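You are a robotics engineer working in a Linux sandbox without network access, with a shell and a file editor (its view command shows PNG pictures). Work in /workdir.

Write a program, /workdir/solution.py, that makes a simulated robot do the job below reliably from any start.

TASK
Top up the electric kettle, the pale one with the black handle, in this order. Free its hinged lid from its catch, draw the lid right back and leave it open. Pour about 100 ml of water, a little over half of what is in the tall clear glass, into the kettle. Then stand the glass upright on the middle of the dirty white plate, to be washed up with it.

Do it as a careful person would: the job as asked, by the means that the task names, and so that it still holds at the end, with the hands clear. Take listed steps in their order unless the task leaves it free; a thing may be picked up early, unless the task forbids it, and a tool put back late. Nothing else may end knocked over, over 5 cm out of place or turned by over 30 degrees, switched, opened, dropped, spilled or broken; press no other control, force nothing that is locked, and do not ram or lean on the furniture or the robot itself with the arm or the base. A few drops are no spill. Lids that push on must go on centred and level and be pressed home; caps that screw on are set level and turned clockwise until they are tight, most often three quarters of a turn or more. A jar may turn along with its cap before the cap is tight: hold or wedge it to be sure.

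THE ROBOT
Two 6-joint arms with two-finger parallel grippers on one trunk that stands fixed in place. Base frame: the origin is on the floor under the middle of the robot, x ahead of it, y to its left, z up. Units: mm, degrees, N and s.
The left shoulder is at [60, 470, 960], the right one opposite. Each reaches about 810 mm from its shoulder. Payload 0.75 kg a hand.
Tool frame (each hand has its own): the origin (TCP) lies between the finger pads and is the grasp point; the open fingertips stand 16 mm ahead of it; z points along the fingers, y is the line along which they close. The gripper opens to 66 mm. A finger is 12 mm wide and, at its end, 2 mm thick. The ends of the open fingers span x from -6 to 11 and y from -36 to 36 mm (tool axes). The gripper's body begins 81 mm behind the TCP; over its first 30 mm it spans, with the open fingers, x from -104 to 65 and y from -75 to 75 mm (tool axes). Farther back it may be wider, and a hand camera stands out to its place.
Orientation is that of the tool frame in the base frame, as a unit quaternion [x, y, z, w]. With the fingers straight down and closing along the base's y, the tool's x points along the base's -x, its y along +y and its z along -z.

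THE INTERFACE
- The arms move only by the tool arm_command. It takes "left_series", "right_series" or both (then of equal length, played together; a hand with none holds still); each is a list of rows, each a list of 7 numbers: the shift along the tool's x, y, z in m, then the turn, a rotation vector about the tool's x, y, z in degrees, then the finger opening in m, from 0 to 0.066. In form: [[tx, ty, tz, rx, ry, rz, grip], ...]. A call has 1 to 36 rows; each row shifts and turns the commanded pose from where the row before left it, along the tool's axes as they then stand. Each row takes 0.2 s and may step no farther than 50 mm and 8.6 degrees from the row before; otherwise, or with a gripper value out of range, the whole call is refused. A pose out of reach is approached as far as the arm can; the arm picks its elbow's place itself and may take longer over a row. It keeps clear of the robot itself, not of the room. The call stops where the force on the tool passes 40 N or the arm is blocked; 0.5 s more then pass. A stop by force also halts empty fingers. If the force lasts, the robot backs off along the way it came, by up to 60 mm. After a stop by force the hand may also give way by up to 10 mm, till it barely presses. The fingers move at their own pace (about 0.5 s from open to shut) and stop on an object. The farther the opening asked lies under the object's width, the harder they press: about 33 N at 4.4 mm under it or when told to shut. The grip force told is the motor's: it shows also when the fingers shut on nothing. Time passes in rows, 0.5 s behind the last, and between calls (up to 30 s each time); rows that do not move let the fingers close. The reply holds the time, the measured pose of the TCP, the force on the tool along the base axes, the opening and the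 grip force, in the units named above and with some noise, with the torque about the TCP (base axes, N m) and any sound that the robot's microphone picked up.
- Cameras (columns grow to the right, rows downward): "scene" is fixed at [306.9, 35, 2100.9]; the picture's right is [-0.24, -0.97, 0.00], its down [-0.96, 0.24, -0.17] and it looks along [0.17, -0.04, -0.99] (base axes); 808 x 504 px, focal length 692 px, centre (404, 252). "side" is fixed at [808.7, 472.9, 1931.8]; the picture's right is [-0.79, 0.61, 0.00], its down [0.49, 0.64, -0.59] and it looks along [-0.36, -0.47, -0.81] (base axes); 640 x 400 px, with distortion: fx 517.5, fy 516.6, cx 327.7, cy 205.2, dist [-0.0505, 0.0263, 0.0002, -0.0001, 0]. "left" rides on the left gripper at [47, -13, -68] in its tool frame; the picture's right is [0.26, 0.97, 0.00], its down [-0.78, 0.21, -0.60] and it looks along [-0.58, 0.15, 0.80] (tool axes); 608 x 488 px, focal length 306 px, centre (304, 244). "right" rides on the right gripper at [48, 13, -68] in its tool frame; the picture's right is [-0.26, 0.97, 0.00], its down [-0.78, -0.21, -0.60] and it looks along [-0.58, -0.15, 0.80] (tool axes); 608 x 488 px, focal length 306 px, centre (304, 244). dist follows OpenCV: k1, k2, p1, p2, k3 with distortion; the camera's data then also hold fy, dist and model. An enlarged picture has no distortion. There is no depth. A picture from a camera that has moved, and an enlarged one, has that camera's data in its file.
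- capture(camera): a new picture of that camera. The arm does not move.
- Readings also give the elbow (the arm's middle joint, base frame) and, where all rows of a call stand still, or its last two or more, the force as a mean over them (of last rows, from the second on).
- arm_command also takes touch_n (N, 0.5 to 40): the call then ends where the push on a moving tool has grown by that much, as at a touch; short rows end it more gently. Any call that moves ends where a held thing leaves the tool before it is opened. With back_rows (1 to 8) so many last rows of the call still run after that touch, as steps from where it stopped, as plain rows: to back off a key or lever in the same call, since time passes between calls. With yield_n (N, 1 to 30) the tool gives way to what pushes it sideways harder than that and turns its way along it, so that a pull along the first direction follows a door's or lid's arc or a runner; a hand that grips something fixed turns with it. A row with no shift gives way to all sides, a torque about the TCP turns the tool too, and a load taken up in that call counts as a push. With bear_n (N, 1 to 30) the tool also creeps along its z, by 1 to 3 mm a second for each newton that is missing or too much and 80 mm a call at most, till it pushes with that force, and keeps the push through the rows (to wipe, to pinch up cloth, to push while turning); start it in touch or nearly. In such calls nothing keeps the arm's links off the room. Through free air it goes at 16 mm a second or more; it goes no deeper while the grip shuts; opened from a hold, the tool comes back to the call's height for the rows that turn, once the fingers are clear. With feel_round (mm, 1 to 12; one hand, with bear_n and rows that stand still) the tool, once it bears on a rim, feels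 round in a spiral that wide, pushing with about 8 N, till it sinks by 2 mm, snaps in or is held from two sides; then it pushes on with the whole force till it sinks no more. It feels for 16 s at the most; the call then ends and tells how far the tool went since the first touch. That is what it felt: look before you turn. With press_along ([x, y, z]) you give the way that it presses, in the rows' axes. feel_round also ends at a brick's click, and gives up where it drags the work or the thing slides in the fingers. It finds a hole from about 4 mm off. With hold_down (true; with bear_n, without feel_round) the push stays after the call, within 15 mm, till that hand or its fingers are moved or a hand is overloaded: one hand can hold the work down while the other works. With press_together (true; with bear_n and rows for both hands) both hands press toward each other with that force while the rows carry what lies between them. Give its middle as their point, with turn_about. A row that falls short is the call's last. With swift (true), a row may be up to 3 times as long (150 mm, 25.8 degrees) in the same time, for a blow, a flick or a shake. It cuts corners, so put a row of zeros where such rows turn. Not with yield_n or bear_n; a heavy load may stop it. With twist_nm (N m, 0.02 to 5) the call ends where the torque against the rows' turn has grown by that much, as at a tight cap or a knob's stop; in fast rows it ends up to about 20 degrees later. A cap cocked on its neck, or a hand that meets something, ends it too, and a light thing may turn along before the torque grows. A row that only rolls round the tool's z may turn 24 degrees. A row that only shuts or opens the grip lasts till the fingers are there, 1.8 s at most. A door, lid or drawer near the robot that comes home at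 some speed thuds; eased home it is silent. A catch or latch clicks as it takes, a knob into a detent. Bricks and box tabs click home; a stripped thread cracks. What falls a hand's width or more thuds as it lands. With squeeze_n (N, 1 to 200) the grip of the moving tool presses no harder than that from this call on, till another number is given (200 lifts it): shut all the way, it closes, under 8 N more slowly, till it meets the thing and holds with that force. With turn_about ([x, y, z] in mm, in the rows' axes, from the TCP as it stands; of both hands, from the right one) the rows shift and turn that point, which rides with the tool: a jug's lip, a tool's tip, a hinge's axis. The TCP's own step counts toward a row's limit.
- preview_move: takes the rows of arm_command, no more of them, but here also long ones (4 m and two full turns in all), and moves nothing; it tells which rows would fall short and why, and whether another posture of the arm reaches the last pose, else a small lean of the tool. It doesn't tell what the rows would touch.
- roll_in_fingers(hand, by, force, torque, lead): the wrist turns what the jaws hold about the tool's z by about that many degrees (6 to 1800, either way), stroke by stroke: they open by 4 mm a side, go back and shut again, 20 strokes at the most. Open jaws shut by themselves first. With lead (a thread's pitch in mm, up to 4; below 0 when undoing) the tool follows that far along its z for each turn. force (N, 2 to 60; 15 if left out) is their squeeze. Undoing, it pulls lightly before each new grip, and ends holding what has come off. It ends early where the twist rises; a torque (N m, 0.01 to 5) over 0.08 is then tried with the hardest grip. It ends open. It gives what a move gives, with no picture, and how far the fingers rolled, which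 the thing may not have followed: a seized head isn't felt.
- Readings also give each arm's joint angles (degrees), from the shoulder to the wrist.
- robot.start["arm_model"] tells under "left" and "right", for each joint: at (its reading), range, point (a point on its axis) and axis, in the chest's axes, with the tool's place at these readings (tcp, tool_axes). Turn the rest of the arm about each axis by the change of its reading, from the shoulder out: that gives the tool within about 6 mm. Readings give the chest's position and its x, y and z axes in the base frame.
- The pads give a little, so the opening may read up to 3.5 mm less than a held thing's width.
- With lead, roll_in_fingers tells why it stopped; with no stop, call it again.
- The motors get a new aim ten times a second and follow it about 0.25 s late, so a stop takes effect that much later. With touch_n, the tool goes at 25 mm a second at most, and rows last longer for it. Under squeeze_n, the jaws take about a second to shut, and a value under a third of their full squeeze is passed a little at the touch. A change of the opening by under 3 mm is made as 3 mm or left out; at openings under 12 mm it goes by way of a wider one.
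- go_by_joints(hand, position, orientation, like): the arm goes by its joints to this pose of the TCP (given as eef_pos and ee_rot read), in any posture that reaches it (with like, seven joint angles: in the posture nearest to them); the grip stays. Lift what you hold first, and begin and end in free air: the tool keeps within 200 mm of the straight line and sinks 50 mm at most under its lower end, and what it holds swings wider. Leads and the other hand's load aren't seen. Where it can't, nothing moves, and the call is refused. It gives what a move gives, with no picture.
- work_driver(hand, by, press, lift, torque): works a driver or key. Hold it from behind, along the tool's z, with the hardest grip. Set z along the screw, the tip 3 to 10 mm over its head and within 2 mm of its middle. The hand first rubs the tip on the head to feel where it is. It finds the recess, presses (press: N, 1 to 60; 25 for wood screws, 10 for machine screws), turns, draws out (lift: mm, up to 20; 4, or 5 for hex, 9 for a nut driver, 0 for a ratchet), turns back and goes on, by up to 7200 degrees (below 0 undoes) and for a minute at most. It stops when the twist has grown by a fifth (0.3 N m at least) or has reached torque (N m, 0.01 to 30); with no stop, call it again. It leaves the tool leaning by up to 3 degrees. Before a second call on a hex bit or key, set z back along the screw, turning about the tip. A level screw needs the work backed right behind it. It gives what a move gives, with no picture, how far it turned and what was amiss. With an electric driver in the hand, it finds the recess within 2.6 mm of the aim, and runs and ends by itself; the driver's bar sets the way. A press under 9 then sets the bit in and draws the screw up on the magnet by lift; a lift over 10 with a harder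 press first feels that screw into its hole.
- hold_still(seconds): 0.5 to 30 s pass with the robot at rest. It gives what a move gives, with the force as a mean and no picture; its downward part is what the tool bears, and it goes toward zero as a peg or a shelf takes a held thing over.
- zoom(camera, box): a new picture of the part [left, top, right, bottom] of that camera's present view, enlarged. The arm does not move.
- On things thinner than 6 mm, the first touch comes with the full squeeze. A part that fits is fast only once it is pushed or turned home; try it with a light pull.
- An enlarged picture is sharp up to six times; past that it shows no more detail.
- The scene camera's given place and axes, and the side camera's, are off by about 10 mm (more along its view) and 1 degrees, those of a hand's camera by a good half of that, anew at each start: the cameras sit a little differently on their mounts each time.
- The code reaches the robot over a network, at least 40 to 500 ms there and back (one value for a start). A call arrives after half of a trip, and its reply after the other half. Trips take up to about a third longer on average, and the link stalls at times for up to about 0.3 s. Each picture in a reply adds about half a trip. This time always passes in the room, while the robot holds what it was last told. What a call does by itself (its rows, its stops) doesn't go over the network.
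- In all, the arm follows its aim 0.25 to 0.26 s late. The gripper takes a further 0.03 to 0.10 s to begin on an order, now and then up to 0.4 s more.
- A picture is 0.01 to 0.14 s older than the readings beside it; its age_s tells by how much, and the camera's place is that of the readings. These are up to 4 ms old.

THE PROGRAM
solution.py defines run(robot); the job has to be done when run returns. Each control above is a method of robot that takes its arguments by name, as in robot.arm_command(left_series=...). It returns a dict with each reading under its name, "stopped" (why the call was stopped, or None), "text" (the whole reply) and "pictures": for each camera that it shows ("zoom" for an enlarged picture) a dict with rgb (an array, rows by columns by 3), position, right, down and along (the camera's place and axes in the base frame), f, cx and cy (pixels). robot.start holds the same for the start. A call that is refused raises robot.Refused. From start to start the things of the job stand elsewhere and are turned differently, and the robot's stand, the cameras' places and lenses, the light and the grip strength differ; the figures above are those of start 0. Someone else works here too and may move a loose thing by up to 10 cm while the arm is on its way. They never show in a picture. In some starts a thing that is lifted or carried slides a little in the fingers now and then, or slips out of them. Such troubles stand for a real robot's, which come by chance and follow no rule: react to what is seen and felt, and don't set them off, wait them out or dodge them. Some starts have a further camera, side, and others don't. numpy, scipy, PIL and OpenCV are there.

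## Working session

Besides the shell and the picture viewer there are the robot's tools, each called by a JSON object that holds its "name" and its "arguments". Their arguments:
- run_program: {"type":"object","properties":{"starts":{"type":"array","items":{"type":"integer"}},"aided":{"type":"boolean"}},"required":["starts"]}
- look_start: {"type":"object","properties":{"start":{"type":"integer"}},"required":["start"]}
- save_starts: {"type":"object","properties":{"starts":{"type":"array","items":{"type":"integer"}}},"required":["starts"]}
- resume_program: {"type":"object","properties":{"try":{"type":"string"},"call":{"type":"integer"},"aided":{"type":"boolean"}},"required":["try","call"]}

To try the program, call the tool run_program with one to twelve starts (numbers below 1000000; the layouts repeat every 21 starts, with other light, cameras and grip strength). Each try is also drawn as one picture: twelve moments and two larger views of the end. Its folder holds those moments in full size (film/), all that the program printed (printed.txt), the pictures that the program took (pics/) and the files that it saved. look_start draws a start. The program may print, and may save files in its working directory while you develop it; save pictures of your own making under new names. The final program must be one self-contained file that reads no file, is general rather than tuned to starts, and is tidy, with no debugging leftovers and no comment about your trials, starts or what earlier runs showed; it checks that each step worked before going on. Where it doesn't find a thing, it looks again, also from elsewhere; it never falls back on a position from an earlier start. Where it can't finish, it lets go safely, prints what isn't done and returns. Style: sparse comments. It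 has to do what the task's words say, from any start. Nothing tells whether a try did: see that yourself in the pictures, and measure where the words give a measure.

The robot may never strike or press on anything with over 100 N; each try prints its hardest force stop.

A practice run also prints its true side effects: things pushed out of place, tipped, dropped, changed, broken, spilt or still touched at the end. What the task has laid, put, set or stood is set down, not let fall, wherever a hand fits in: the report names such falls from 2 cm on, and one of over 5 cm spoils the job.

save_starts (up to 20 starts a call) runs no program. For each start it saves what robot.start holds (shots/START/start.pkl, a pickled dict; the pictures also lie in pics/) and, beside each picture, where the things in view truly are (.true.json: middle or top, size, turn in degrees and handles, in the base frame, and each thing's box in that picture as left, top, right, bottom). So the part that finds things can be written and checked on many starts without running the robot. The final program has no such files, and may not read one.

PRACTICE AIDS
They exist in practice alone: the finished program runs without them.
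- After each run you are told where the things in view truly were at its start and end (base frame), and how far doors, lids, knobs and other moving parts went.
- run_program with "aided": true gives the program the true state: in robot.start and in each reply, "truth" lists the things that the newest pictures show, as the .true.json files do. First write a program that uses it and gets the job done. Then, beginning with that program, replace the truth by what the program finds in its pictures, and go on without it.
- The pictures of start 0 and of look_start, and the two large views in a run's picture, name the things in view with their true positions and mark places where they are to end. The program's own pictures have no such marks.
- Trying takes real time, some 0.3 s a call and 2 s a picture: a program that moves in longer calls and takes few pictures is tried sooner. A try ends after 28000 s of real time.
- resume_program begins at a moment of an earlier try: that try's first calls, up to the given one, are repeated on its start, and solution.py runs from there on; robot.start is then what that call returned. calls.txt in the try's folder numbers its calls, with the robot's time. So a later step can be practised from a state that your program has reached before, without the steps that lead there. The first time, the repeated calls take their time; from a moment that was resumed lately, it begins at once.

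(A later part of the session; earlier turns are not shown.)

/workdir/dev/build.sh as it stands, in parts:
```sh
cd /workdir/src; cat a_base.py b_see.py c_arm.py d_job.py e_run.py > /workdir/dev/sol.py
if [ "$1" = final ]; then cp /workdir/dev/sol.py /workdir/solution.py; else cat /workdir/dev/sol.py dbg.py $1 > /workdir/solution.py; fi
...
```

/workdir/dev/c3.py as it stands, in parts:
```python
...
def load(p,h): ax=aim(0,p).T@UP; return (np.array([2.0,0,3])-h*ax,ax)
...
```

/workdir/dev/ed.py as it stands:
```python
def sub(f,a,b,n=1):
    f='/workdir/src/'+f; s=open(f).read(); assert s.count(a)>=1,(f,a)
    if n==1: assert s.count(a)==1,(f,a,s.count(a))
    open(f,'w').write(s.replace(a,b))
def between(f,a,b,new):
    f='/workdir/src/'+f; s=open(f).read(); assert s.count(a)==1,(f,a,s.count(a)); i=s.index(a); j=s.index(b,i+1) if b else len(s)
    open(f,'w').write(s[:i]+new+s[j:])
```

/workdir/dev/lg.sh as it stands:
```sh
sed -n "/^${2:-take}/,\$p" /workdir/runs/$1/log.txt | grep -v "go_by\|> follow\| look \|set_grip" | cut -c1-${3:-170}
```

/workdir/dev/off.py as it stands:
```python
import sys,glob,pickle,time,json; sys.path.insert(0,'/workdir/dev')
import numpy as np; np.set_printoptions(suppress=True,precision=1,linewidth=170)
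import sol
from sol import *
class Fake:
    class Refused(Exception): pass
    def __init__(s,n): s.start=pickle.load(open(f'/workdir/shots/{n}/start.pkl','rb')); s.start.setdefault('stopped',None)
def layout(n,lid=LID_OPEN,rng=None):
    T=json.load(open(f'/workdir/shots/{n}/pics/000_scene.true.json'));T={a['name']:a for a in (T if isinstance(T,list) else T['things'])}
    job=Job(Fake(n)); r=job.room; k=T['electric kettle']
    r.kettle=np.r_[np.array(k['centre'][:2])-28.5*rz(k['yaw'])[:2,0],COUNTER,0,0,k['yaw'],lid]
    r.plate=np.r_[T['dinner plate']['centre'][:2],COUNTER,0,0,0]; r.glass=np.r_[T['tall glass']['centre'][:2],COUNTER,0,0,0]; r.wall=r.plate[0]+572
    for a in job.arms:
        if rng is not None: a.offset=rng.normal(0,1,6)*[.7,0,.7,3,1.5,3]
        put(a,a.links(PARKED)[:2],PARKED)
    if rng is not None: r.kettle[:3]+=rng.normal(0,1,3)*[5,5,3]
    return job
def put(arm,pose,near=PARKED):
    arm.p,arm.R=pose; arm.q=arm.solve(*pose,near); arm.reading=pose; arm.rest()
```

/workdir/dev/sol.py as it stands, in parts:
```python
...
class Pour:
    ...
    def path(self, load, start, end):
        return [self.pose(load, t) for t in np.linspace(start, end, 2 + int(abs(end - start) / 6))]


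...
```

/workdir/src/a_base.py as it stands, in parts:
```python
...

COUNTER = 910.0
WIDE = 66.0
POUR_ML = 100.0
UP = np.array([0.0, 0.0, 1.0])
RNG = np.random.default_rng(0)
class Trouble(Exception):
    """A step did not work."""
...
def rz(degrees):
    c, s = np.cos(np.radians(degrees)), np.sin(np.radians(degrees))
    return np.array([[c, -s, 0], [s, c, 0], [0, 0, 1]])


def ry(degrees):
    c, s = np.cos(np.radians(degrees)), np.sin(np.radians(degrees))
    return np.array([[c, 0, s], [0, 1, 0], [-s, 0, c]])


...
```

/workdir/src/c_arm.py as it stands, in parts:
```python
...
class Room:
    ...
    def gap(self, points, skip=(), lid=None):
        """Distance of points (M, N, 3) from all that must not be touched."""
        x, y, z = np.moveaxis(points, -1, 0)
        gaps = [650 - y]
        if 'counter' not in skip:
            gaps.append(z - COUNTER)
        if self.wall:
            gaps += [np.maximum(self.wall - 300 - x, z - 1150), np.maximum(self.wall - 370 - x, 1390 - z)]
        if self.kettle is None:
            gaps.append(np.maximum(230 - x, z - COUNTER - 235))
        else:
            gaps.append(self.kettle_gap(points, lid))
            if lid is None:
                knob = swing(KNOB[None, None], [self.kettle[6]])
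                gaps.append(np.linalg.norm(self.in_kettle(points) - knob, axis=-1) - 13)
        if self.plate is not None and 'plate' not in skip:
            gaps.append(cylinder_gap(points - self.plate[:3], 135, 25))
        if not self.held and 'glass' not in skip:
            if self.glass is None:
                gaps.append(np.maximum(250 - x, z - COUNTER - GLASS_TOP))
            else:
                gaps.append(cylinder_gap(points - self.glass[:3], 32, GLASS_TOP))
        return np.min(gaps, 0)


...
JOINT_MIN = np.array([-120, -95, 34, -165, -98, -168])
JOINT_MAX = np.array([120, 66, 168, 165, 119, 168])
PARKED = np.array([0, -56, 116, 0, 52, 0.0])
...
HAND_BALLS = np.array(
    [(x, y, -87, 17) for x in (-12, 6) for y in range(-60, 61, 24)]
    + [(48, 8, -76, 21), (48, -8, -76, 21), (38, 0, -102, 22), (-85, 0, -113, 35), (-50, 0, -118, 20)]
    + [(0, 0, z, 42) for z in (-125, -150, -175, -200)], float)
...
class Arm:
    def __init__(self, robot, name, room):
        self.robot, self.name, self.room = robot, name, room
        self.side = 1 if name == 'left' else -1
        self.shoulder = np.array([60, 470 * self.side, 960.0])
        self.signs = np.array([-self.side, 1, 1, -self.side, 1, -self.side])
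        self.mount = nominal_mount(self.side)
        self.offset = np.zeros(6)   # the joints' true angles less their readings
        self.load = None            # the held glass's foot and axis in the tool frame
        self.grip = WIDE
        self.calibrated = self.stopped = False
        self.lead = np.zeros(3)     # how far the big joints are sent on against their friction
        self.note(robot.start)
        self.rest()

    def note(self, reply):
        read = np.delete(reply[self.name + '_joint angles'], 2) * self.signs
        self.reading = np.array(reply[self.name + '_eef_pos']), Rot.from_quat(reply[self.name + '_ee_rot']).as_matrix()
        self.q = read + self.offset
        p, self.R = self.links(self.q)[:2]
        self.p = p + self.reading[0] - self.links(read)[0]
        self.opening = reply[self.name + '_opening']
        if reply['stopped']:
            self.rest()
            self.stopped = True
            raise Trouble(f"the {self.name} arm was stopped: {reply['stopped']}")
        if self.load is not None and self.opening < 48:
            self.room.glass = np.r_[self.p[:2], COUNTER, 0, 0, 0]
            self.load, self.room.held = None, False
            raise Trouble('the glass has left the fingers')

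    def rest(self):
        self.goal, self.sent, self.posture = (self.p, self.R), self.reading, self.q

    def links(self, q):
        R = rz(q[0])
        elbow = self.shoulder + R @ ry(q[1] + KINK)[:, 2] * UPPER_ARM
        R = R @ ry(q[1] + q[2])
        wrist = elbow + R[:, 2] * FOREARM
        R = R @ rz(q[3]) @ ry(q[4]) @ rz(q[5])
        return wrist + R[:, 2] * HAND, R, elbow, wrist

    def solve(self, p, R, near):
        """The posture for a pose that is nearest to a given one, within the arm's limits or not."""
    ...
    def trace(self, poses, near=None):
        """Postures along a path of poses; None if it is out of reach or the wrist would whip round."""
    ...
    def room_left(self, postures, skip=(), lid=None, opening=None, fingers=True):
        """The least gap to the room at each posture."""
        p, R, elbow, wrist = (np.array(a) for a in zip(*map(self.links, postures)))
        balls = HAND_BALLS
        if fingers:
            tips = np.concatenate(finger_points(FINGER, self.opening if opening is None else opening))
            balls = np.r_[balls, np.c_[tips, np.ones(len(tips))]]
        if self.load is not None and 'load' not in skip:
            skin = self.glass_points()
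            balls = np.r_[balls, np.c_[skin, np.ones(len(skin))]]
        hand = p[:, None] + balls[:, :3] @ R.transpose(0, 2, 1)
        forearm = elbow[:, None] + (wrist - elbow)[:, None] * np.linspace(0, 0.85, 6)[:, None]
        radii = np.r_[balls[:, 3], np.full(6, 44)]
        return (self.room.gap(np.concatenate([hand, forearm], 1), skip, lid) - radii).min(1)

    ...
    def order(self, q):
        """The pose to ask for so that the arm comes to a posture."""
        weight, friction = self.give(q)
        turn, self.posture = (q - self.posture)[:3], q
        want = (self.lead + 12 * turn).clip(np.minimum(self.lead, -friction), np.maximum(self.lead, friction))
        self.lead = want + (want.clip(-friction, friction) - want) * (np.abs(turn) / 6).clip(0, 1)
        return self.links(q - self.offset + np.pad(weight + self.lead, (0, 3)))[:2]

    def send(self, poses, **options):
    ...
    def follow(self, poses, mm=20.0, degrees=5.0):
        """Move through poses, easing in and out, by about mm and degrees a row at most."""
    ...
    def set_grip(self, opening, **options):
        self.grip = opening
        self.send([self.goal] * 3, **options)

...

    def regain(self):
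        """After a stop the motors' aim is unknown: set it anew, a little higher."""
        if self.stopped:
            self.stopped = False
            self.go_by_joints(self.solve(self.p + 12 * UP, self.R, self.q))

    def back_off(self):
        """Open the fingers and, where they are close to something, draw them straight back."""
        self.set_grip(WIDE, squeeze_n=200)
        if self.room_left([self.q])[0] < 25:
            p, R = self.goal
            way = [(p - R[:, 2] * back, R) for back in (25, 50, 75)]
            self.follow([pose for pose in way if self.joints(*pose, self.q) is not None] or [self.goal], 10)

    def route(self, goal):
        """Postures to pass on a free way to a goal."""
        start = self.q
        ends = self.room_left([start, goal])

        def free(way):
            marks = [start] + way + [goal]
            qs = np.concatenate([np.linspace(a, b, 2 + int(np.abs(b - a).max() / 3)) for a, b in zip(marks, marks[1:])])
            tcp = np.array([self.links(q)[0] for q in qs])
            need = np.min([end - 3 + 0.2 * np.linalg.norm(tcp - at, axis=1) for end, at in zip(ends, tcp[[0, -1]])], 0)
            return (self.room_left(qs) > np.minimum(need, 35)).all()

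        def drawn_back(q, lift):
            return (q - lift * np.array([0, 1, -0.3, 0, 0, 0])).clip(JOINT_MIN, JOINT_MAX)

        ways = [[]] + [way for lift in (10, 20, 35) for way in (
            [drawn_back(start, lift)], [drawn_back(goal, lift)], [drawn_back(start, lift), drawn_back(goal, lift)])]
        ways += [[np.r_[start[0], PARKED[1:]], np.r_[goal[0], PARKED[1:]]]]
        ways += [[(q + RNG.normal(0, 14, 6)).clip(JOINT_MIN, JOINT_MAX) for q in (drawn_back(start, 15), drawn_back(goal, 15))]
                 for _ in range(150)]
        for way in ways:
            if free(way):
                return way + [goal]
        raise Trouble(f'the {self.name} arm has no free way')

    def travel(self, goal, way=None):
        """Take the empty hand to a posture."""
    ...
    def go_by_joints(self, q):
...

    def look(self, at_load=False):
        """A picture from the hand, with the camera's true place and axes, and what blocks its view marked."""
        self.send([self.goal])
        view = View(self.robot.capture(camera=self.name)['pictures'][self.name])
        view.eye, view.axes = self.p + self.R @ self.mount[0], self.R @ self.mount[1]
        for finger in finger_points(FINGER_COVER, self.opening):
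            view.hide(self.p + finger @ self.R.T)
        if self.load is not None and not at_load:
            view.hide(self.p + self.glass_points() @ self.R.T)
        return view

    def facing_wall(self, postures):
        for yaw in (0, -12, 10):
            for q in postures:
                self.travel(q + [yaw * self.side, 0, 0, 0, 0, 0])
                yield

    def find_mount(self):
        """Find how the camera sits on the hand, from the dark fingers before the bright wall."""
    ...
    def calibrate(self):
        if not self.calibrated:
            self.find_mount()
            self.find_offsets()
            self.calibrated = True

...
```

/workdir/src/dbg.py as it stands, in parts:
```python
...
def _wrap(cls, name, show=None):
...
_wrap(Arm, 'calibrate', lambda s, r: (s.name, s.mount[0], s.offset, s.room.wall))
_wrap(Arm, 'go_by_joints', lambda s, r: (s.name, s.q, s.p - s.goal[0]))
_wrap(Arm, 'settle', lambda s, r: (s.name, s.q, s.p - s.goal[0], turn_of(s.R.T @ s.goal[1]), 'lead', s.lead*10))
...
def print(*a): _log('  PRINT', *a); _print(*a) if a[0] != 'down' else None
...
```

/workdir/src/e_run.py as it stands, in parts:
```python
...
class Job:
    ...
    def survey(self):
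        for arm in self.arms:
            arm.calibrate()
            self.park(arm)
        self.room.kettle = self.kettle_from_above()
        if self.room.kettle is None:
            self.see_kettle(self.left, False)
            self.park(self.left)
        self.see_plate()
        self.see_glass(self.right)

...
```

View /workdir/runs/021_start4/film.png

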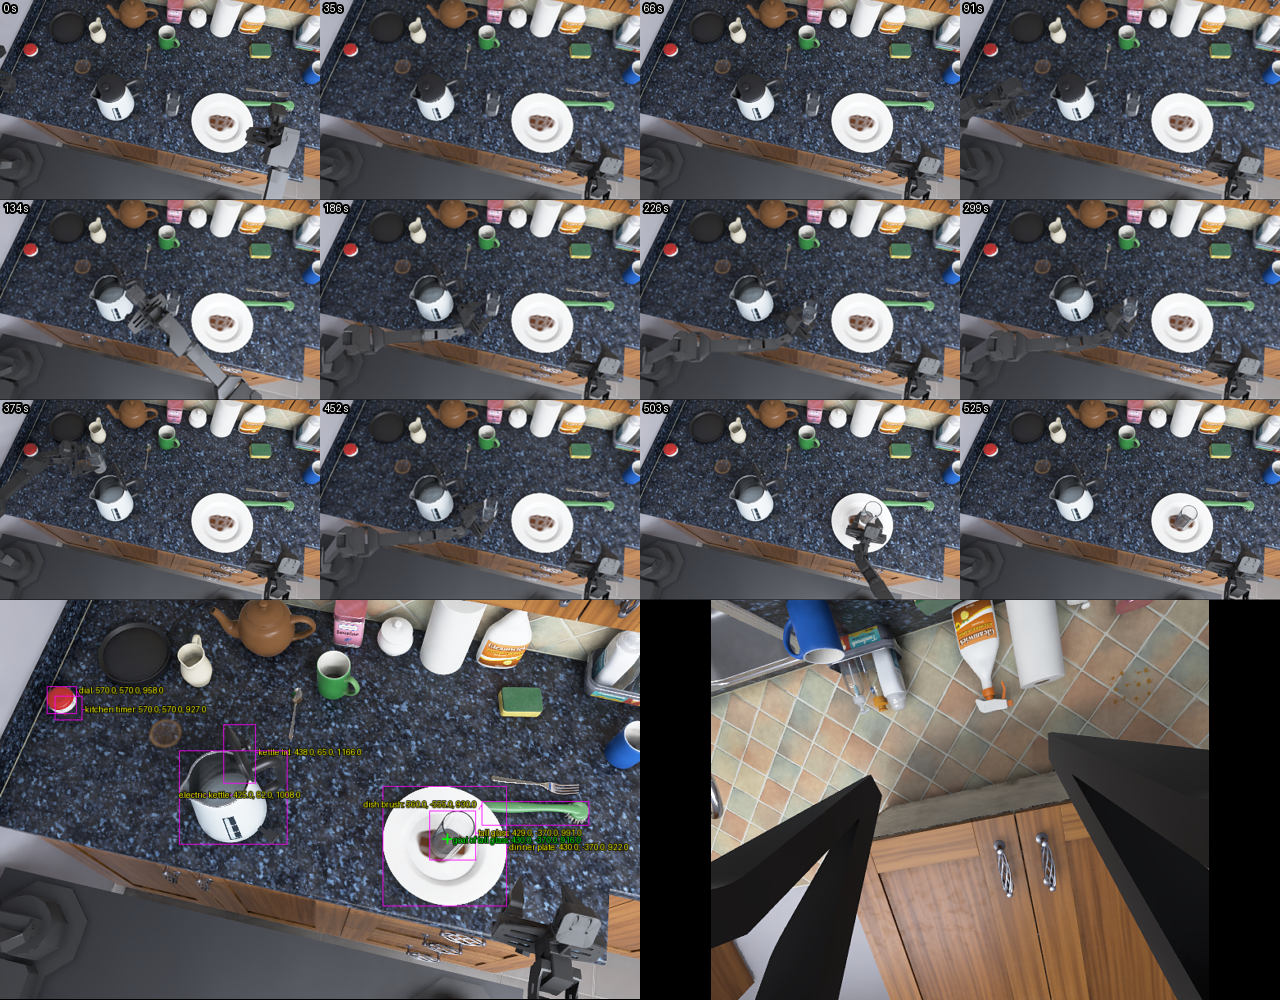

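View /workdir/runs/021_start7/pics/000_scene.png

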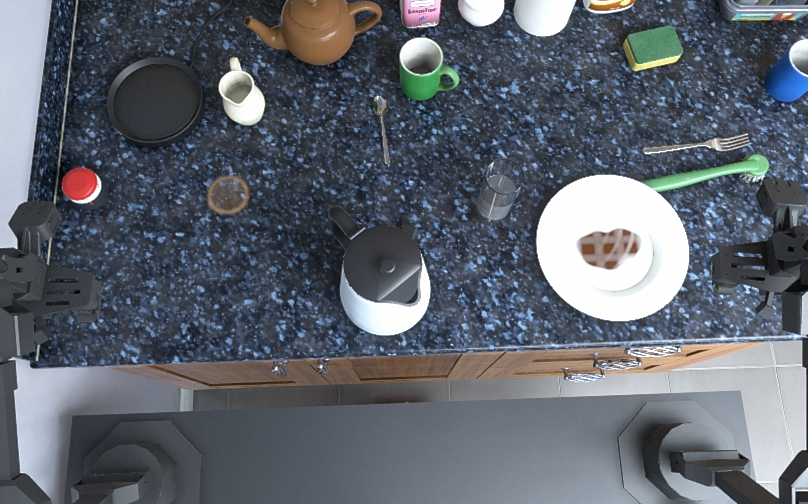

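```bash
cd /workdir; python3 - <<'E'
import json
for n in range(0,24):
    T=json.load(open(f'shots/{n}/pics/000_scene.true.json'));T={a['name']:a for a in (T if isinstance(T,list) else T['things'])}
    print(n,{k[:7]:[round(v) for v in T[k]['centre'][:2]] for k in T if k in('kitchen timer','dinner plate','dish brush','tall glass','electric kettle')}, round(T['electric kettle']['yaw']), [k for k in T if k not in('kitchen timer','dinner plate','dish brush','tall glass','electric kettle','kettle lid','dial')])
E
python3 - <<'E'
import pickle
s=pickle.load(open('/workdir/shots/0/start.pkl','rb'))
print(s['arm_model']['left'])
E
```

```text
0 {'tall gl': [626, -21], 'electri': [588, 182], 'dinner ': [558, -247]} -76 ['plate']
1 {'tall gl': [591, -119], 'electri': [580, 179], 'dinner ': [530, -370], 'dish br': [660, -555], 'kitchen': [670, 570]} -106 ['plate', 'kettle switch']
2 {'tall gl': [577, -19], 'electri': [501, 260], 'dinner ': [530, -270], 'dish br': [660, -455]} -141 ['plate', 'kettle switch']
3 {'tall gl': [559, 33], 'electri': [609, 223], 'dinner ': [580, -220]} -30 ['plate']
4 {'tall gl': [438, -144], 'electri': [428, 79], 'dinner ': [430, -370], 'dish br': [560, -555], 'kitchen': [570, 570]} -53 ['plate', 'fork', 'cutlery drawer']
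5 {'tall gl': [623, -15], 'electri': [533, 241], 'dinner ': [530, -270], 'dish br': [660, -455]} 8 ['plate']
6 {'tall gl': [557, -41], 'electri': [563, 218], 'dinner ': [530, -270], 'dish br': [660, -455]} 102 ['plate']
7 {'tall gl': [519, -167], 'electri': [390, 54], 'dinner ': [430, -370], 'dish br': [560, -555], 'kitchen': [570, 570]} 37 ['plate', 'fork', 'cutlery drawer']
8 {'tall gl': [429, -13], 'electri': [431, 182], 'dinner ': [430, -270], 'dish br': [560, -455], 'kitchen': [570, 670]} 14 ['plate', 'fork', 'cutlery drawer']
9 {'tall gl': [536, 29], 'electri': [606, 353], 'dinner ': [480, -220], 'dish br': [610, -405]} 86 ['plate', 'fork']
10 {'tall gl': [409, -119], 'electri': [338, 103], 'dinner ': [430, -370], 'dish br': [560, -555], 'kitchen': [570, 570]} -178 ['plate', 'kettle switch', 'fork', 'cutlery drawer']
11 {'tall gl': [616, 0], 'electri': [589, 269], 'dinner ': [580, -220]} -22 ['plate']
12 {'tall gl': [558, -77], 'electri': [613, 336], 'dinner ': [530, -270], 'dish br': [660, -455]} 90 ['plate']
13 {'tall gl': [578, 3], 'electri': [531, 212], 'dinner ': [530, -270], 'dish br': [660, -455]} 159 ['plate', 'kettle switch']
14 {'tall gl': [645, -33], 'electri': [537, 285], 'dinner ': [530, -270], 'dish br': [660, -455]} 168 ['plate', 'kettle switch']
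15 {'tall gl': [487, -61], 'electri': [425, 128], 'dinner ': [430, -270], 'dish br': [560, -455], 'kitchen': [570, 670]} 57 ['plate', 'fork', 'cutlery drawer']
16 {'tall gl': [532, -69], 'electri': [361, 65], 'dinner ': [430, -320], 'dish br': [560, -505], 'kitchen': [570, 620]} -105 ['plate', 'fork', 'cutlery drawer']
17 {'tall gl': [604, -50], 'electri': [547, 191], 'dinner ': [530, -270], 'dish br': [660, -455]} -50 ['plate']
18 {'tall gl': [441, -75], 'electri': [476, 143], 'dinner ': [430, -320], 'dish br': [560, -505], 'kitchen': [570, 620]} 88 ['plate', 'fork', 'cutlery drawer']
19 {'tall gl': [390, -185], 'electri': [450, 18], 'dinner ': [430, -370], 'dish br': [560, -555], 'kitchen': [570, 570]} 111 ['plate', 'fork', 'cutlery drawer']
20 {'tall gl': [481, -110], 'electri': [410, 109], 'dinner ': [430, -370], 'dish br': [560, -555], 'kitchen': [570, 570]} 1 ['plate', 'fork', 'cutlery drawer']
21 {'tall gl': [626, -21], 'electri': [588, 182], 'dinner ': [558, -247]} -76 ['plate']
22 {'tall gl': [591, -119], 'electri': [580, 179], 'dinner ': [530, -370], 'dish br': [660, -555], 'kitchen': [670, 570]} -106 ['plate', 'kettle switch']
23 {'tall gl': [577, -19], 'electri': [501, 260], 'dinner ': [530, -270], 'dish br': [660, -455]} -141 ['plate', 'kettle switch']
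{'at': [0.09, -19.33, 0.0, 90.81, -0.09, 108.89, 0.12], 'range': [[-175.0, 175.0], [-104.0, 70.0], [0.0, 0.0], [2.0, 178.0], [-175.0, 175.0], [-105.0, 126.0], [-175.0, 175.0]], 'point': [[60.0, 470.0, -48.0], [60.0, 470.0, 0.0], [60.0, 470.0, 0.0], [16.9, 470.1, 302.8], [206.5, 469.8, 366.3], [301.4, 469.6, 398.1], [300.7, 469.8, 293.3]], 'axis': [[0.0, 0.0, -1.0], [0.0016, 1.0, 0.0], [0.0, 0.0, 0.0], [0.0016, 1.0, 0.0], [-0.9482, 0.0015, -0.3176], [0.0011, 1.0, 0.0014], [0.0065, -0.0014, 1.0]], 'slides': [False, False, False, False, False, False, False], 'tcp': [300.1, 469.9, 198.3], 'tool_axes': [[-1.0, -0.0018, 0.0057], [-0.0018, 1.0, 0.0014], [-0.0057, 0.0014, -1.0]]}
```

View /workdir/start0/pics/000_side.png

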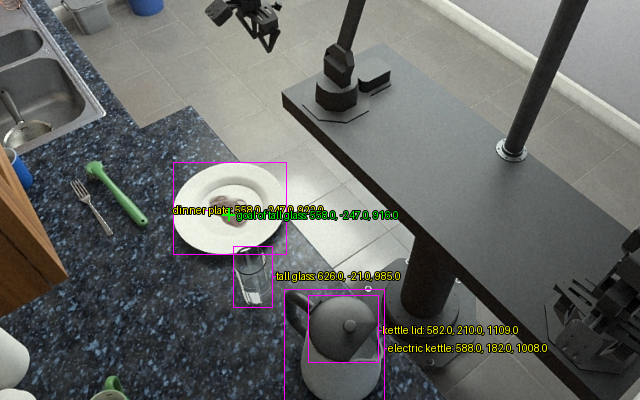

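```bash
cd /workdir; python3 - <<'E'
import json,numpy as np
c=json.load(open('runs/021_start7/pics/000_scene.json'));print(c)
eye=np.array(c['position']);A=np.array([c[k] for k in('right','down','along')]).T
def at(u,v,z):
    d=A@np.array([(u-c['cx'])/c['f'],(v-c['cy'])/c['f'],1]);return (eye+d*(z-eye[2])/d[2]).round()
print('joint',at(37,362,910),at(78,5,910),'timer',at(82,186,950),'plate',at(612,247,934))
print('top of upstand (if 100)',at(38,130,1010),at(52,0,1010))
E
python3 - <<'E'
import sys; sys.path.insert(0,'/workdir/dev')
from off import *
job=layout(4);a=job.left
for q in ([-61.4,-32.3,122.5,51.2,28.5,-54.2],[-64,-31.7,118.4,-19.3,22,21.4],[19.7,-51.5,127.3,71.4,18.8,13.7],[0,-52,131,86,36,17],[0,-52,131,-86,36,-17],[-26.6,-64.5,131.9,86.5,63.1,13.6]):
    p,R,e,w=a.links(np.array(q,float)); print(q,'tcp',p,'elbow',e,'wrist',w, 'hand maxy',((p+HAND_BALLS[:,:3]@R.T)[:,1]+HAND_BALLS[:,3]).max().round())
E
```

```text
{'position': [84.5, 14.3, 2104.7], 'right': [-0.0528, -0.9986, 0.0], 'down': [-0.9665, 0.0511, -0.2514], 'along': [0.251, -0.0133, -0.9679], 'f': 679.9, 'cx': 404.0, 'cy': 252.0, 'age_s': 0.013}
joint [230. 647. 910.] [940. 623. 910.] timer [537. 571. 950.] plate [ 378. -372.  934.]
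top of upstand (if 100) [ 622.  625. 1010.] [ 881.  621. 1010.]
[-61.4, -32.3, 122.5, 51.2, 28.5, -54.2] tcp [ 300.5  184.3 1184.1] elbow [   7.5  566.2 1245.6] wrist [ 151.1  302.9 1244.5] hand maxy 345.0
[-64, -31.7, 118.4, -19.3, 22, 21.4] tcp [ 205.2  115.7 1204.1] elbow [  13.3  565.8 1246.7] wrist [ 144.6  296.6 1264. ] hand maxy 339.0
[19.7, -51.5, 127.3, 71.4, 18.8, 13.7] tcp [ 304.9  622.6 1293.8] elbow [-125.9  403.4 1193.6] wrist [ 147.9  501.5 1267.2] hand maxy 636.0
[0, -52, 131, 86, 36, 17] tcp [ 315.4  587.3 1272. ] elbow [-139.5  470.  1191.9] wrist [ 155.   470.  1249.2] hand maxy 603.0
[0, -52, 131, -86, 36, -17] tcp [ 315.4  352.7 1272. ] elbow [-139.5  470.  1191.9] wrist [ 155.   470.  1249.2] hand maxy 521.0
[-26.6, -64.5, 131.9, 86.5, 63.1, 13.6] tcp [ 246.8  575.6 1283.3] elbow [-159.   579.7 1143.2] wrist [  88.6  455.7 1258.5] hand maxy 590.0
```

```bash
cd /workdir; rm -rf src_v21; cp -r src src_v21; python3 - <<'E'
import sys; sys.path.insert(0,'/workdir/dev'); from ed import *
sub('c_arm.py',"        gaps = [650 - y]\n","        gaps = [SIDE_WALL - y]\n")
sub('a_base.py',"COUNTER = 910.0\n","COUNTER = 910.0\nSIDE_WALL = 640.0\n")
sub('c_arm.py',"""        radii = np.r_[balls[:, 3], np.full(6, 44)]
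        return (self.room.gap(np.concatenate([hand, forearm], 1), skip, lid) - radii).min(1)""",
"""        behind_elbow = np.array([[self.shoulder + rz(q[0]) @ ry(q[1])[:, 2] * 300] for q in postures])
        radii = np.r_[balls[:, 3], np.full(6, 44), 32]
        return (self.room.gap(np.concatenate([hand, forearm, behind_elbow], 1), skip, lid) - radii).min(1)""")
between('c_arm.py',"    def regain(self):","    def look(self",'''    def regain(self):
        """At the start and after a stop the motors' aim is unknown: set it anew, a little higher."""
        for lift in (12, 6, 20):
            self.rest()
            goal = self.p + lift * UP, self.R
            q = self.solve(*goal, self.q)
            p, R = self.order(q)
            with contextlib.suppress(self.robot.Refused):
                reply = self.robot.go_by_joints(hand=self.name, position=p.tolist(), orientation=Rot.from_matrix(R).as_quat().tolist(),
                                                like=np.insert((q - self.offset) * self.signs, 2, 0).tolist())
                self.goal, self.sent, self.lost = goal, (p, R), False
                return self.note(reply)
        self.rest()

    def back_off(self):
        """Open the fingers and, where they are close to something, draw them straight back."""
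        self.set_grip(WIDE, squeeze_n=200)
        (p, R), gap = self.goal, self.room_left([self.q])[0]
        for back in (75, 50, 25) if gap < 25 else ():
            qs = self.trace([(p - R[:, 2] * t, R) for t in np.linspace(0, back, 4)], self.q)
            if qs is not None and self.room_left(qs[-1:])[0] > gap:
                return self.follow([(p - R[:, 2] * back, R)], 10)

    def route(self, goal):
        """Postures to pass on a free way to a goal."""
        start = self.q
        ends = self.room_left([start, goal])

        def free(marks):
            qs = np.concatenate([np.linspace(a, b, 2 + int(np.abs(b - a).max() / 3)) for a, b in zip(marks, marks[1:])])
            tcp = np.array([self.links(q)[0] for q in qs])
            need = np.min([end - 3 + 0.2 * np.linalg.norm(tcp - at, axis=1) for end, at in zip(ends, tcp[[0, -1]])], 0)
            return (self.room_left(qs) > np.minimum(need, 35)).all()

        def drawn_back(q, lift, scatter=0):
            q = (q - lift * np.array([0, 1, -0.3, 0, 0, 0]) + RNG.normal(0, scatter, 6)).clip(JOINT_MIN, JOINT_MAX)
            return np.r_[q[:4], max(q[4], min(start[4], goal[4], 20)), q[5]]

        ways = [[]] + [way for lift in (10, 20, 35) for way in (
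            [drawn_back(start, lift)], [drawn_back(goal, lift)], [drawn_back(start, lift), drawn_back(goal, lift)])]
        ways += [[PARKED]] + [[drawn_back(q, 15, 14) for q in (start, goal)] for _ in range(150)]
        for way in ways:
            if free([start] + way + [goal]):
                return way + [goal]
        raise Trouble(f'the {self.name} arm has no free way')

    def travel(self, goal, way=None):
        """Take the empty hand to a posture, turning all joints evenly from each mark to the next."""
        for attempt in range(4):
            if np.linalg.norm(self.links(goal)[0] - self.goal[0]) < 3 and np.abs(goal - self.posture).max() < 20:
                return
            marks, poses = [self.posture] + (way or self.route(goal)), []
            for a, b in zip(marks, marks[1:]):
                rows = 2 + int(max(np.abs(b - a).max() / 5, np.linalg.norm(self.links(b)[0] - self.links(a)[0]) / 25))
                t = np.linspace(0, 1, rows + 1)[1:, None]
                poses += [self.links(q)[:2] for q in a + (b - a) * t * t * (3 - 2 * t)]
            self.send(poses)
            self.posture, way = self.solve(*self.goal, self.q), None
        raise Trouble(f'the {self.name} wrist has turned over')

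''')
sub('c_arm.py',"        self.calibrated = self.stopped = False\n","        self.calibrated, self.lost = False, True\n")
sub('c_arm.py',"            self.stopped = True\n","            self.lost = True\n")
sub('c_arm.py',"for yaw in (0, -12, 10):","for yaw in (0, -10, -20):")
sub('c_arm.py',"""        if not self.calibrated:
            self.find_mount()""","""        if self.lost:
            self.regain()
        if not self.calibrated:
            self.find_mount()""")
sub('e_run.py',"""        for arm in self.arms:
            arm.regain()
""","""        for arm in self.arms:
            if arm.lost:
                arm.regain()
""")
sub('dbg.py',"_wrap(Arm, 'go_by_joints', lambda s, r: (s.name, s.q, s.p - s.goal[0]))","_wrap(Arm, 'regain', lambda s, r: (s.name, s.q, s.p - s.goal[0]))\n_wrap(Arm, 'travel', lambda s, r: (s.name, s.q, s.p - s.goal[0]))")
E
sed -i 's/go_by\\|/> travel\\|/' dev/lg.sh; cat dev/lg.sh; cat dev/ed.py; sh dev/build.sh; cd dev; (python3 c1.py 0 & python3 c1.py 1; wait) | sort -n
```

```text
sed -n "/^${2:-take}/,\$p" /workdir/runs/$1/log.txt | grep -v "> travel\|> follow\| look \|set_grip" | cut -c1-${3:-170}
def sub(f,a,b,n=1):
    f='/workdir/src/'+f; s=open(f).read(); assert s.count(a)>=1,(f,a)
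    if n==1: assert s.count(a)==1,(f,a,s.count(a))
    open(f,'w').write(s.replace(a,b))
def between(f,a,b,new):
    f='/workdir/src/'+f; s=open(f).read(); assert s.count(a)==1,(f,a,s.count(a)); i=s.index(a); j=s.index(b,i+1) if b else len(s)
    open(f,'w').write(s[:i]+new+s[j:])
 0 left 1.0 rpick(sw0,slide40) HO[522. -20.](2s) 6(g49,w0,0s) lpick(sw0,slide0) 49(g31,w14,1s) HO[522. -20.](2s) 49(g34,w6,1s) rpick(sw0,slide0) 19(g30,w0,0s)
 1 left 1.4 rpick(sw0,slide0) HO[494. -60.](5s) 8(g49,w0,0s) lpick(sw0,slide0) 57(g39,w11,1s) HO[ 514. -100.](3s) 57(g39,w11,1s) rpick(sw0,slide0) 22(g30,w0,0s)
 2 left 3.1 lpick(sw18,slide40) 77(g34,w7,4s) HO[574. -20.](3s) 65(g17,w17,6s) rpick(sw0,slide0) 21(g30,w0,0s)
 3 left 1.1 lpick(sw18,slide0) 48(g34,w17,1s) HO[544.  20.](2s) 41(g39,w12,0s) rpick(sw0,slide10) 20(g30,w0,0s)
 4 left 1.1 lpick(sw18,slide50) 57(g18,w11,7s) HO[ 394. -140.](2s) 52(g37,w12,1s) rpick(sw0,slide0) 26(g30,w14,0s)
 5 left 0.9 lpick(sw18,slide70) 22(g23,w6,0s) HO[494. -40.](2s) 31(g49,w17,0s) rpick(sw0,slide0) 19(g30,w0,0s)
 6 left 4.9 lpick(sw18,slide40) 9(g47,w2,0s) HO[514. -20.](1s) 28(g44,w16,0s) rpick(sw0,slide0) 20(g30,w0,0s)
 7 right 0.8 rpick(sw0,slide0) 45(g48,w13,1s) 38(g30,w2,0s)
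 8 left 1.1 lpick(sw30,slide0) 12(g21,w1,5s) HO[394. -40.](2s) 9(g49,w2,0s) rpick(sw0,slide0) 18(g30,w0,0s)
 9 left 1.9 lpick(sw0,slide0) 37(g49,w17,0s) HO[524.  20.](2s) 37(g49,w17,0s) rpick(sw0,slide0) 19(g30,w0,0s)
10 left 3.8 rpick(sw0,slide0) HO[554.  80.](3s) 22(g37,w15,0s) lpick(sw-30,slide0) 17(g22,w2,0s) HO[554.  80.](2s) 17(g22,w2,0s) rpick(sw18,slide70) 32(g23,w17,0s)
11 left 1.1 lpick(sw0,slide50) 57(g28,w12,1s) HO[544.  20.](1s) 53(g28,w13,1s) rpick(sw0,slide10) 20(g30,w0,0s)
12 left 3.1 lpick(sw0,slide60) 31(g49,w13,0s) HO[554. -20.](2s) 31(g49,w12,0s) rpick(sw0,slide0) 21(g30,w0,0s)
13 left 8.0 lpick(sw30,slide40) 56(g16,w17,3s) HO[514. -20.](1s) 57(g33,w11,1s) rpick(sw0,slide0) 20(g30,w0,0s)
14 left 7.7 rpick(sw0,slide50) HO[574.  20.](2s) 6(g49,w0,0s) lpick(sw0,slide0) 60(g17,w11,1s) HO[574. -20.](3s) 60(g17,w14,2s) rpick(sw0,slide0) 21(g30,w0,0s)
15 right 0.7 rpick(sw0,slide0) 37(g47,w13,0s) 34(g30,w13,0s)
16 left 1.1 rpick(sw0,slide0) HO[554.  60.](3s) 31(g45,w9,0s) lpick(sw-30,slide0) 12(g20,w1,3s) HO[554.  60.](1s) 55(g20,w1,2s) rpick(sw18,slide50) 37(g30,w18,0s)
17 left 0.8 rpick(sw0,slide10) HO[494. -40.](2s) 9(g49,w0,0s) lpick(sw0,slide0) 49(g48,w10,0s) HO[494. -40.](1s) 49(g48,w10,0s) rpick(sw0,slide0) 19(g30,w0,0s)
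18 right 3.2 rpick(sw0,slide0) 29(g43,w14,0s) 31(g30,w15,0s)
19 right 1.1 rpick(sw0,slide0) 35(g33,w17,0s) 35(g30,w15,0s)
20 right 1.7 rpick(sw0,slide0) 35(g45,w13,0s) 41(g30,w3,0s)
```

```bash
cd /workdir; python3 - <<'E'
import sys; sys.path.insert(0,'/workdir/dev'); from ed import *
between('c_arm.py',"        for attempt in range(4):\n            if np.linalg.norm(self.links(goal)","            for a, b in zip(marks, marks[1:]):\n                rows",'''        for attempt in range(4):
            start = self.solve(*self.goal, self.q)
            if np.abs(goal - start).max() < 1.5:
                return
            marks, poses, way = [start] + (way or self.route(goal)), [], None
''')
sub('c_arm.py',"            self.posture, way = self.solve(*self.goal, self.q), None\n","")
E
cat dev/rectg.py; for r in 021_start4 021_start5 021_start7; do echo $r; grep "level\|PRINT left\|PRINT right\|held_out" runs/$r/log.txt | cut -c1-120 | paste - - | cut -c1-200 | tail -12; done
```

```text
import sys,pickle; sys.path.insert(0,'/workdir/dev')
import numpy as np,cv2
import sol,show
from viz import *
def rectified(v,pose,s=4,z0=-5,z1=160,half=38):
    """columns: impact parameter of the ray; rows: height at the tangent point"""
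    R=sol.spin(pose[3:6]); e=R.T@(v.eye-pose[:3]); D=np.hypot(e[0],e[1]); t0=np.arctan2(e[1],e[0])
    b=np.arange(-half,half,1/s); z=np.arange(z1,z0,-1/s)
    t=t0+np.arccos(b/D)
    P=sol.xyz(b[None]*np.cos(t)[None],b[None]*np.sin(t)[None],z[:,None])@R.T+pose[:3]
    im=sol.sample(v.rgb,v.project(P),cv2.BORDER_CONSTANT)
    im=gam(im,.75).copy()
    for zz in range(0,151,10):
        for sg in (1,-1):
            for dr,c in ((0,(0,255,0)),(-2.5,(255,0,0))):
                cv2.circle(im,(int((sg*(sol.glass_radius(zz)+dr)+half)*s),int((z1-zz)*s)),1,c,-1)
    return im
def unrolled(v,pose,r=30.3,s=4,z0=0,z1=125):
    R=sol.spin(pose[3:6]); e=R.T@(v.eye-pose[:3]); D=np.hypot(e[0],e[1]); t0=np.arctan2(e[1],e[0])
    b=np.arange(-r*.995,r*.995,1/s); z=np.arange(z1,z0,-1/s)
    t=t0+np.arcsin(b/r)-np.arcsin(b/D)
    P=sol.xyz(r*np.cos(t)[None],r*np.sin(t)[None],z[:,None])@R.T+pose[:3]
    im=gam(sol.sample(v.rgb,v.project(P),cv2.BORDER_CONSTANT),.75).copy()
    for zz in range(z0,z1,10):
        cv2.line(im,(0,int((z1-zz)*s)),(8,int((z1-zz)*s)),(255,0,0)); cv2.putText(im,str(zz),(10,int((z1-zz)*s)+4),0,.35,(255,255,0))
    return im
if __name__=='__main__':
    ims=[];f=rectified;cols=6
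    for a in sys.argv[1:]:
        if a=='u': f=unrolled
        elif a.startswith('c='): cols=int(a[2:])
        elif 'start' in a: V=show.views(a);run=a
        else:
            d=V[int(a)];im=f(show.view(d),d.get('glass',d['pose']));cv2.putText(im,f'{run[4:]} #{a}',(40,14),0,.5,(255,255,0));ims.append(im)
    grid(ims,cols)
021_start4
  #76 held_outline [ 397.3 -139.2  913.    -0.3    1.    -0. ] sharp 0.17 err [-1.4  0.3  3. ] tilt 1	  #77 level 81.2 ml 170.2 score 0.58
  #79 held_outline [ 395.1 -118.2  956.4   -0.     1.2    0. ] sharp 0.18 err [-0.2 -0.2  2.4] tilt 1	  #80 level 81.5 ml 170.8 score 0.57
  #82 held_outline [ 530.3  207.5 1006.4    1.5    0.2    0. ] sharp 0.21 err [0.6 1.5 2.4] tilt 1	  #83 level 81.2 ml 170.2 score 0.54
  #85 held_outline [ 539.9  211.3 1104.9   33.8  -49.6   -0.9] sharp 0.23 err [-2.1  0.2  2.3] tilt 60	  #86 level 84.5 ml 178.5 score 0.39
  #88 held_outline [ 529.6  205.7 1004.1    1.1   -0.4   -0. ] sharp 0.19 err [1.1 0.2 4.1] tilt 1	  #89 level 48.8 ml 88.1 score 0.47
  PRINT left full 170 tilt 75.9 model 90 seen 88	  #91 held_outline [ 539.   208.4 1119.6   38.8  -56.8   -1.5] sharp 0.22 err [-1.3 -3.2  0.8] tilt 69
  #92 level 60.8 ml 118.2 score 0.56	  #94 held_outline [ 529.5  209.3 1005.6    1.2   -0.6    0. ] sharp 0.19 err [ 1.8 -0.3  2.6] tilt 2
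  #95 level 42.2 ml 71.9 score 0.55	  PRINT left full 170 tilt 78.3 model 68 seen 72
  #97 held_outline [ 390.6 -137.8  964.4    0.7    1.5   -0. ] sharp 0.17 err [-0.5  0.3  3.3] tilt 1	  #98 level 40.8 ml 68.2 score 0.53
  #108 held_outline [ 399.8 -133.3  910.1   -0.    -0.3    0. ] sharp 0.15 err [1.4 4.7 0.1] tilt 0	  #109 level 43.5 ml 75.0 score 0.51
  #111 held_outline [ 400.  -134.7  963.4    0.     0.1    0. ] sharp 0.15 err [1.1 4.3 2.4] tilt 0	  #112 level 41.0 ml 68.8 score 0.38
  #116 held_outline [ 429.7 -365.8  971.7    0.6    0.9    0. ] sharp 0.18 err [2.9 5.4 3.7] tilt 1	  #117 level 39.2 ml 64.5 score 0.45
021_start5
  #36 held_outline [621.4 -17.  913.8  -0.7  -0.4   0. ] sharp 0.18 err [-2.1  0.   2.8] tilt 0	  #37 level 80.8 ml 168.9 score 0.49
  #39 held_outline [586.4  46.6 954.2   0.1   0.5   0. ] sharp 0.15 err [-1.9  0.5  2.2] tilt 1	  #40 level 80.5 ml 168.3 score 0.47
  #42 held_outline [ 478.5   80.7 1008.3   -0.5    0.5   -0. ] sharp 0.14 err [-1.9  0.5  2.3] tilt 1	  #43 level 81.2 ml 170.2 score 0.43
  #45 held_outline [ 478.3   65.9 1106.6  -59.1    7.     0.2] sharp 0.20 err [-2.2  1.1  1.7] tilt 59	  #46 level 88.5 ml 188.7 score 0.51
  #48 held_outline [ 476.8   80.6 1011.2   -1.4    1.    -0. ] sharp 0.13 err [-1.9  0.5  2.1] tilt 1	  #49 level 47.8 ml 85.6 score 0.38
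  PRINT left full 170 tilt 76.2 model 87 seen 86	  #51 held_outline [ 477.1   69.6 1125.8  -68.9    8.3    0. ] sharp 0.20 err [-1.5  2.3  1.2] tilt 69
  #52 level 80.8 ml 168.9 score 0.31	  #54 held_outline [ 477.2   81.6 1010.9   -1.2    0.6   -0. ] sharp 0.13 err [-2.   0.2  1.9] tilt 1
  #55 level 44.0 ml 76.3 score 0.38	  PRINT left full 170 tilt 78.4 model 68 seen 76
  #57 held_outline [492.5 -37.  960.4   0.5   0.5   0. ] sharp 0.11 err [ 0.2 -0.7  2.4] tilt 1	  #58 level 44.0 ml 76.3 score 0.50
  #68 held_outline [486.1 -40.3 912.3  -0.3  -0.9   0. ] sharp 0.14 err [-5.2 -2.   2.3] tilt 0	  #69 level 44.8 ml 78.1 score 0.42
  #71 held_outline [487.6 -40.2 958.7  -0.6  -0.8   0. ] sharp 0.15 err [-5.4 -1.4  1.6] tilt 0	  #72 level 44.8 ml 78.1 score 0.39
  #76 held_outline [ 523.9 -274.4  974.1   -0.3    0.6   -0. ] sharp 0.18 err [-5.3 -2.   4.1] tilt 1	  #77 level 43.0 ml 73.8 score 0.47
021_start7
  #40 held_outline [ 522.3 -165.8  910.3    0.4   -0.7   -0. ] sharp 0.17 err [ 1.5  0.6 -0.7] tilt 0	  #41 level 83.2 ml 175.3 score 0.43
  #43 held_outline [ 520.5 -167.   955.4   -0.2   -0.1   -0. ] sharp 0.16 err [ 1.4  0.2 -0.6] tilt 1	  #44 level 83.2 ml 175.3 score 0.47
  #46 held_outline [ 226.1  132.5 1005.7    1.7   -0.8   -0. ] sharp 0.15 err [ 1.   0.2 -0.3] tilt 2	  #47 level 82.2 ml 172.7 score 0.43
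  #49 held_outline [ 217.9  141.9 1104.3   37.6   45.6   -0.6] sharp 0.19 err [ 1.3  0.7 -0.2] tilt 59	  #50 level 91.0 ml 195.2 score 0.48
  #52 held_outline [ 224.6  132.4 1012.7    0.2    1.5    0. ] sharp 0.15 err [ 0.6  0.1 -0.3] tilt 2	  #53 level 51.5 ml 95.0 score 0.38
  PRINT right full 174 tilt 75.7 model 92 seen 95	  #55 held_outline [ 217.6  140.4 1122.6   43.2   53.1   -0.2] sharp 0.18 err [ 1.6 -0.7  0.2] tilt 68
  #56 level 102.0 ml 223.6 score 0.34	  #58 held_outline [ 224.7  133.5 1011.5    0.8    1.2    0. ] sharp 0.17 err [0.2 0.5 0.5] tilt 1
  #59 level 44.8 ml 78.1 score 0.37	  PRINT right full 174 tilt 78.1 model 70 seen 78
  #63 held_outline [ 429.7 -369.7  967.7    0.1   -1.     0. ] sharp 0.18 err [1.3 0.2 1.7] tilt 1	  #64 level 44.5 ml 77.5 score 0.48
```

```bash
cd /workdir/dev; python3 rectg.py u c=6 021_start4 83 89 95 98 109 117 021_start5 43 49 55 58 69 77 021_start7 41 47 53 59 64
```

```text
(no output)
```

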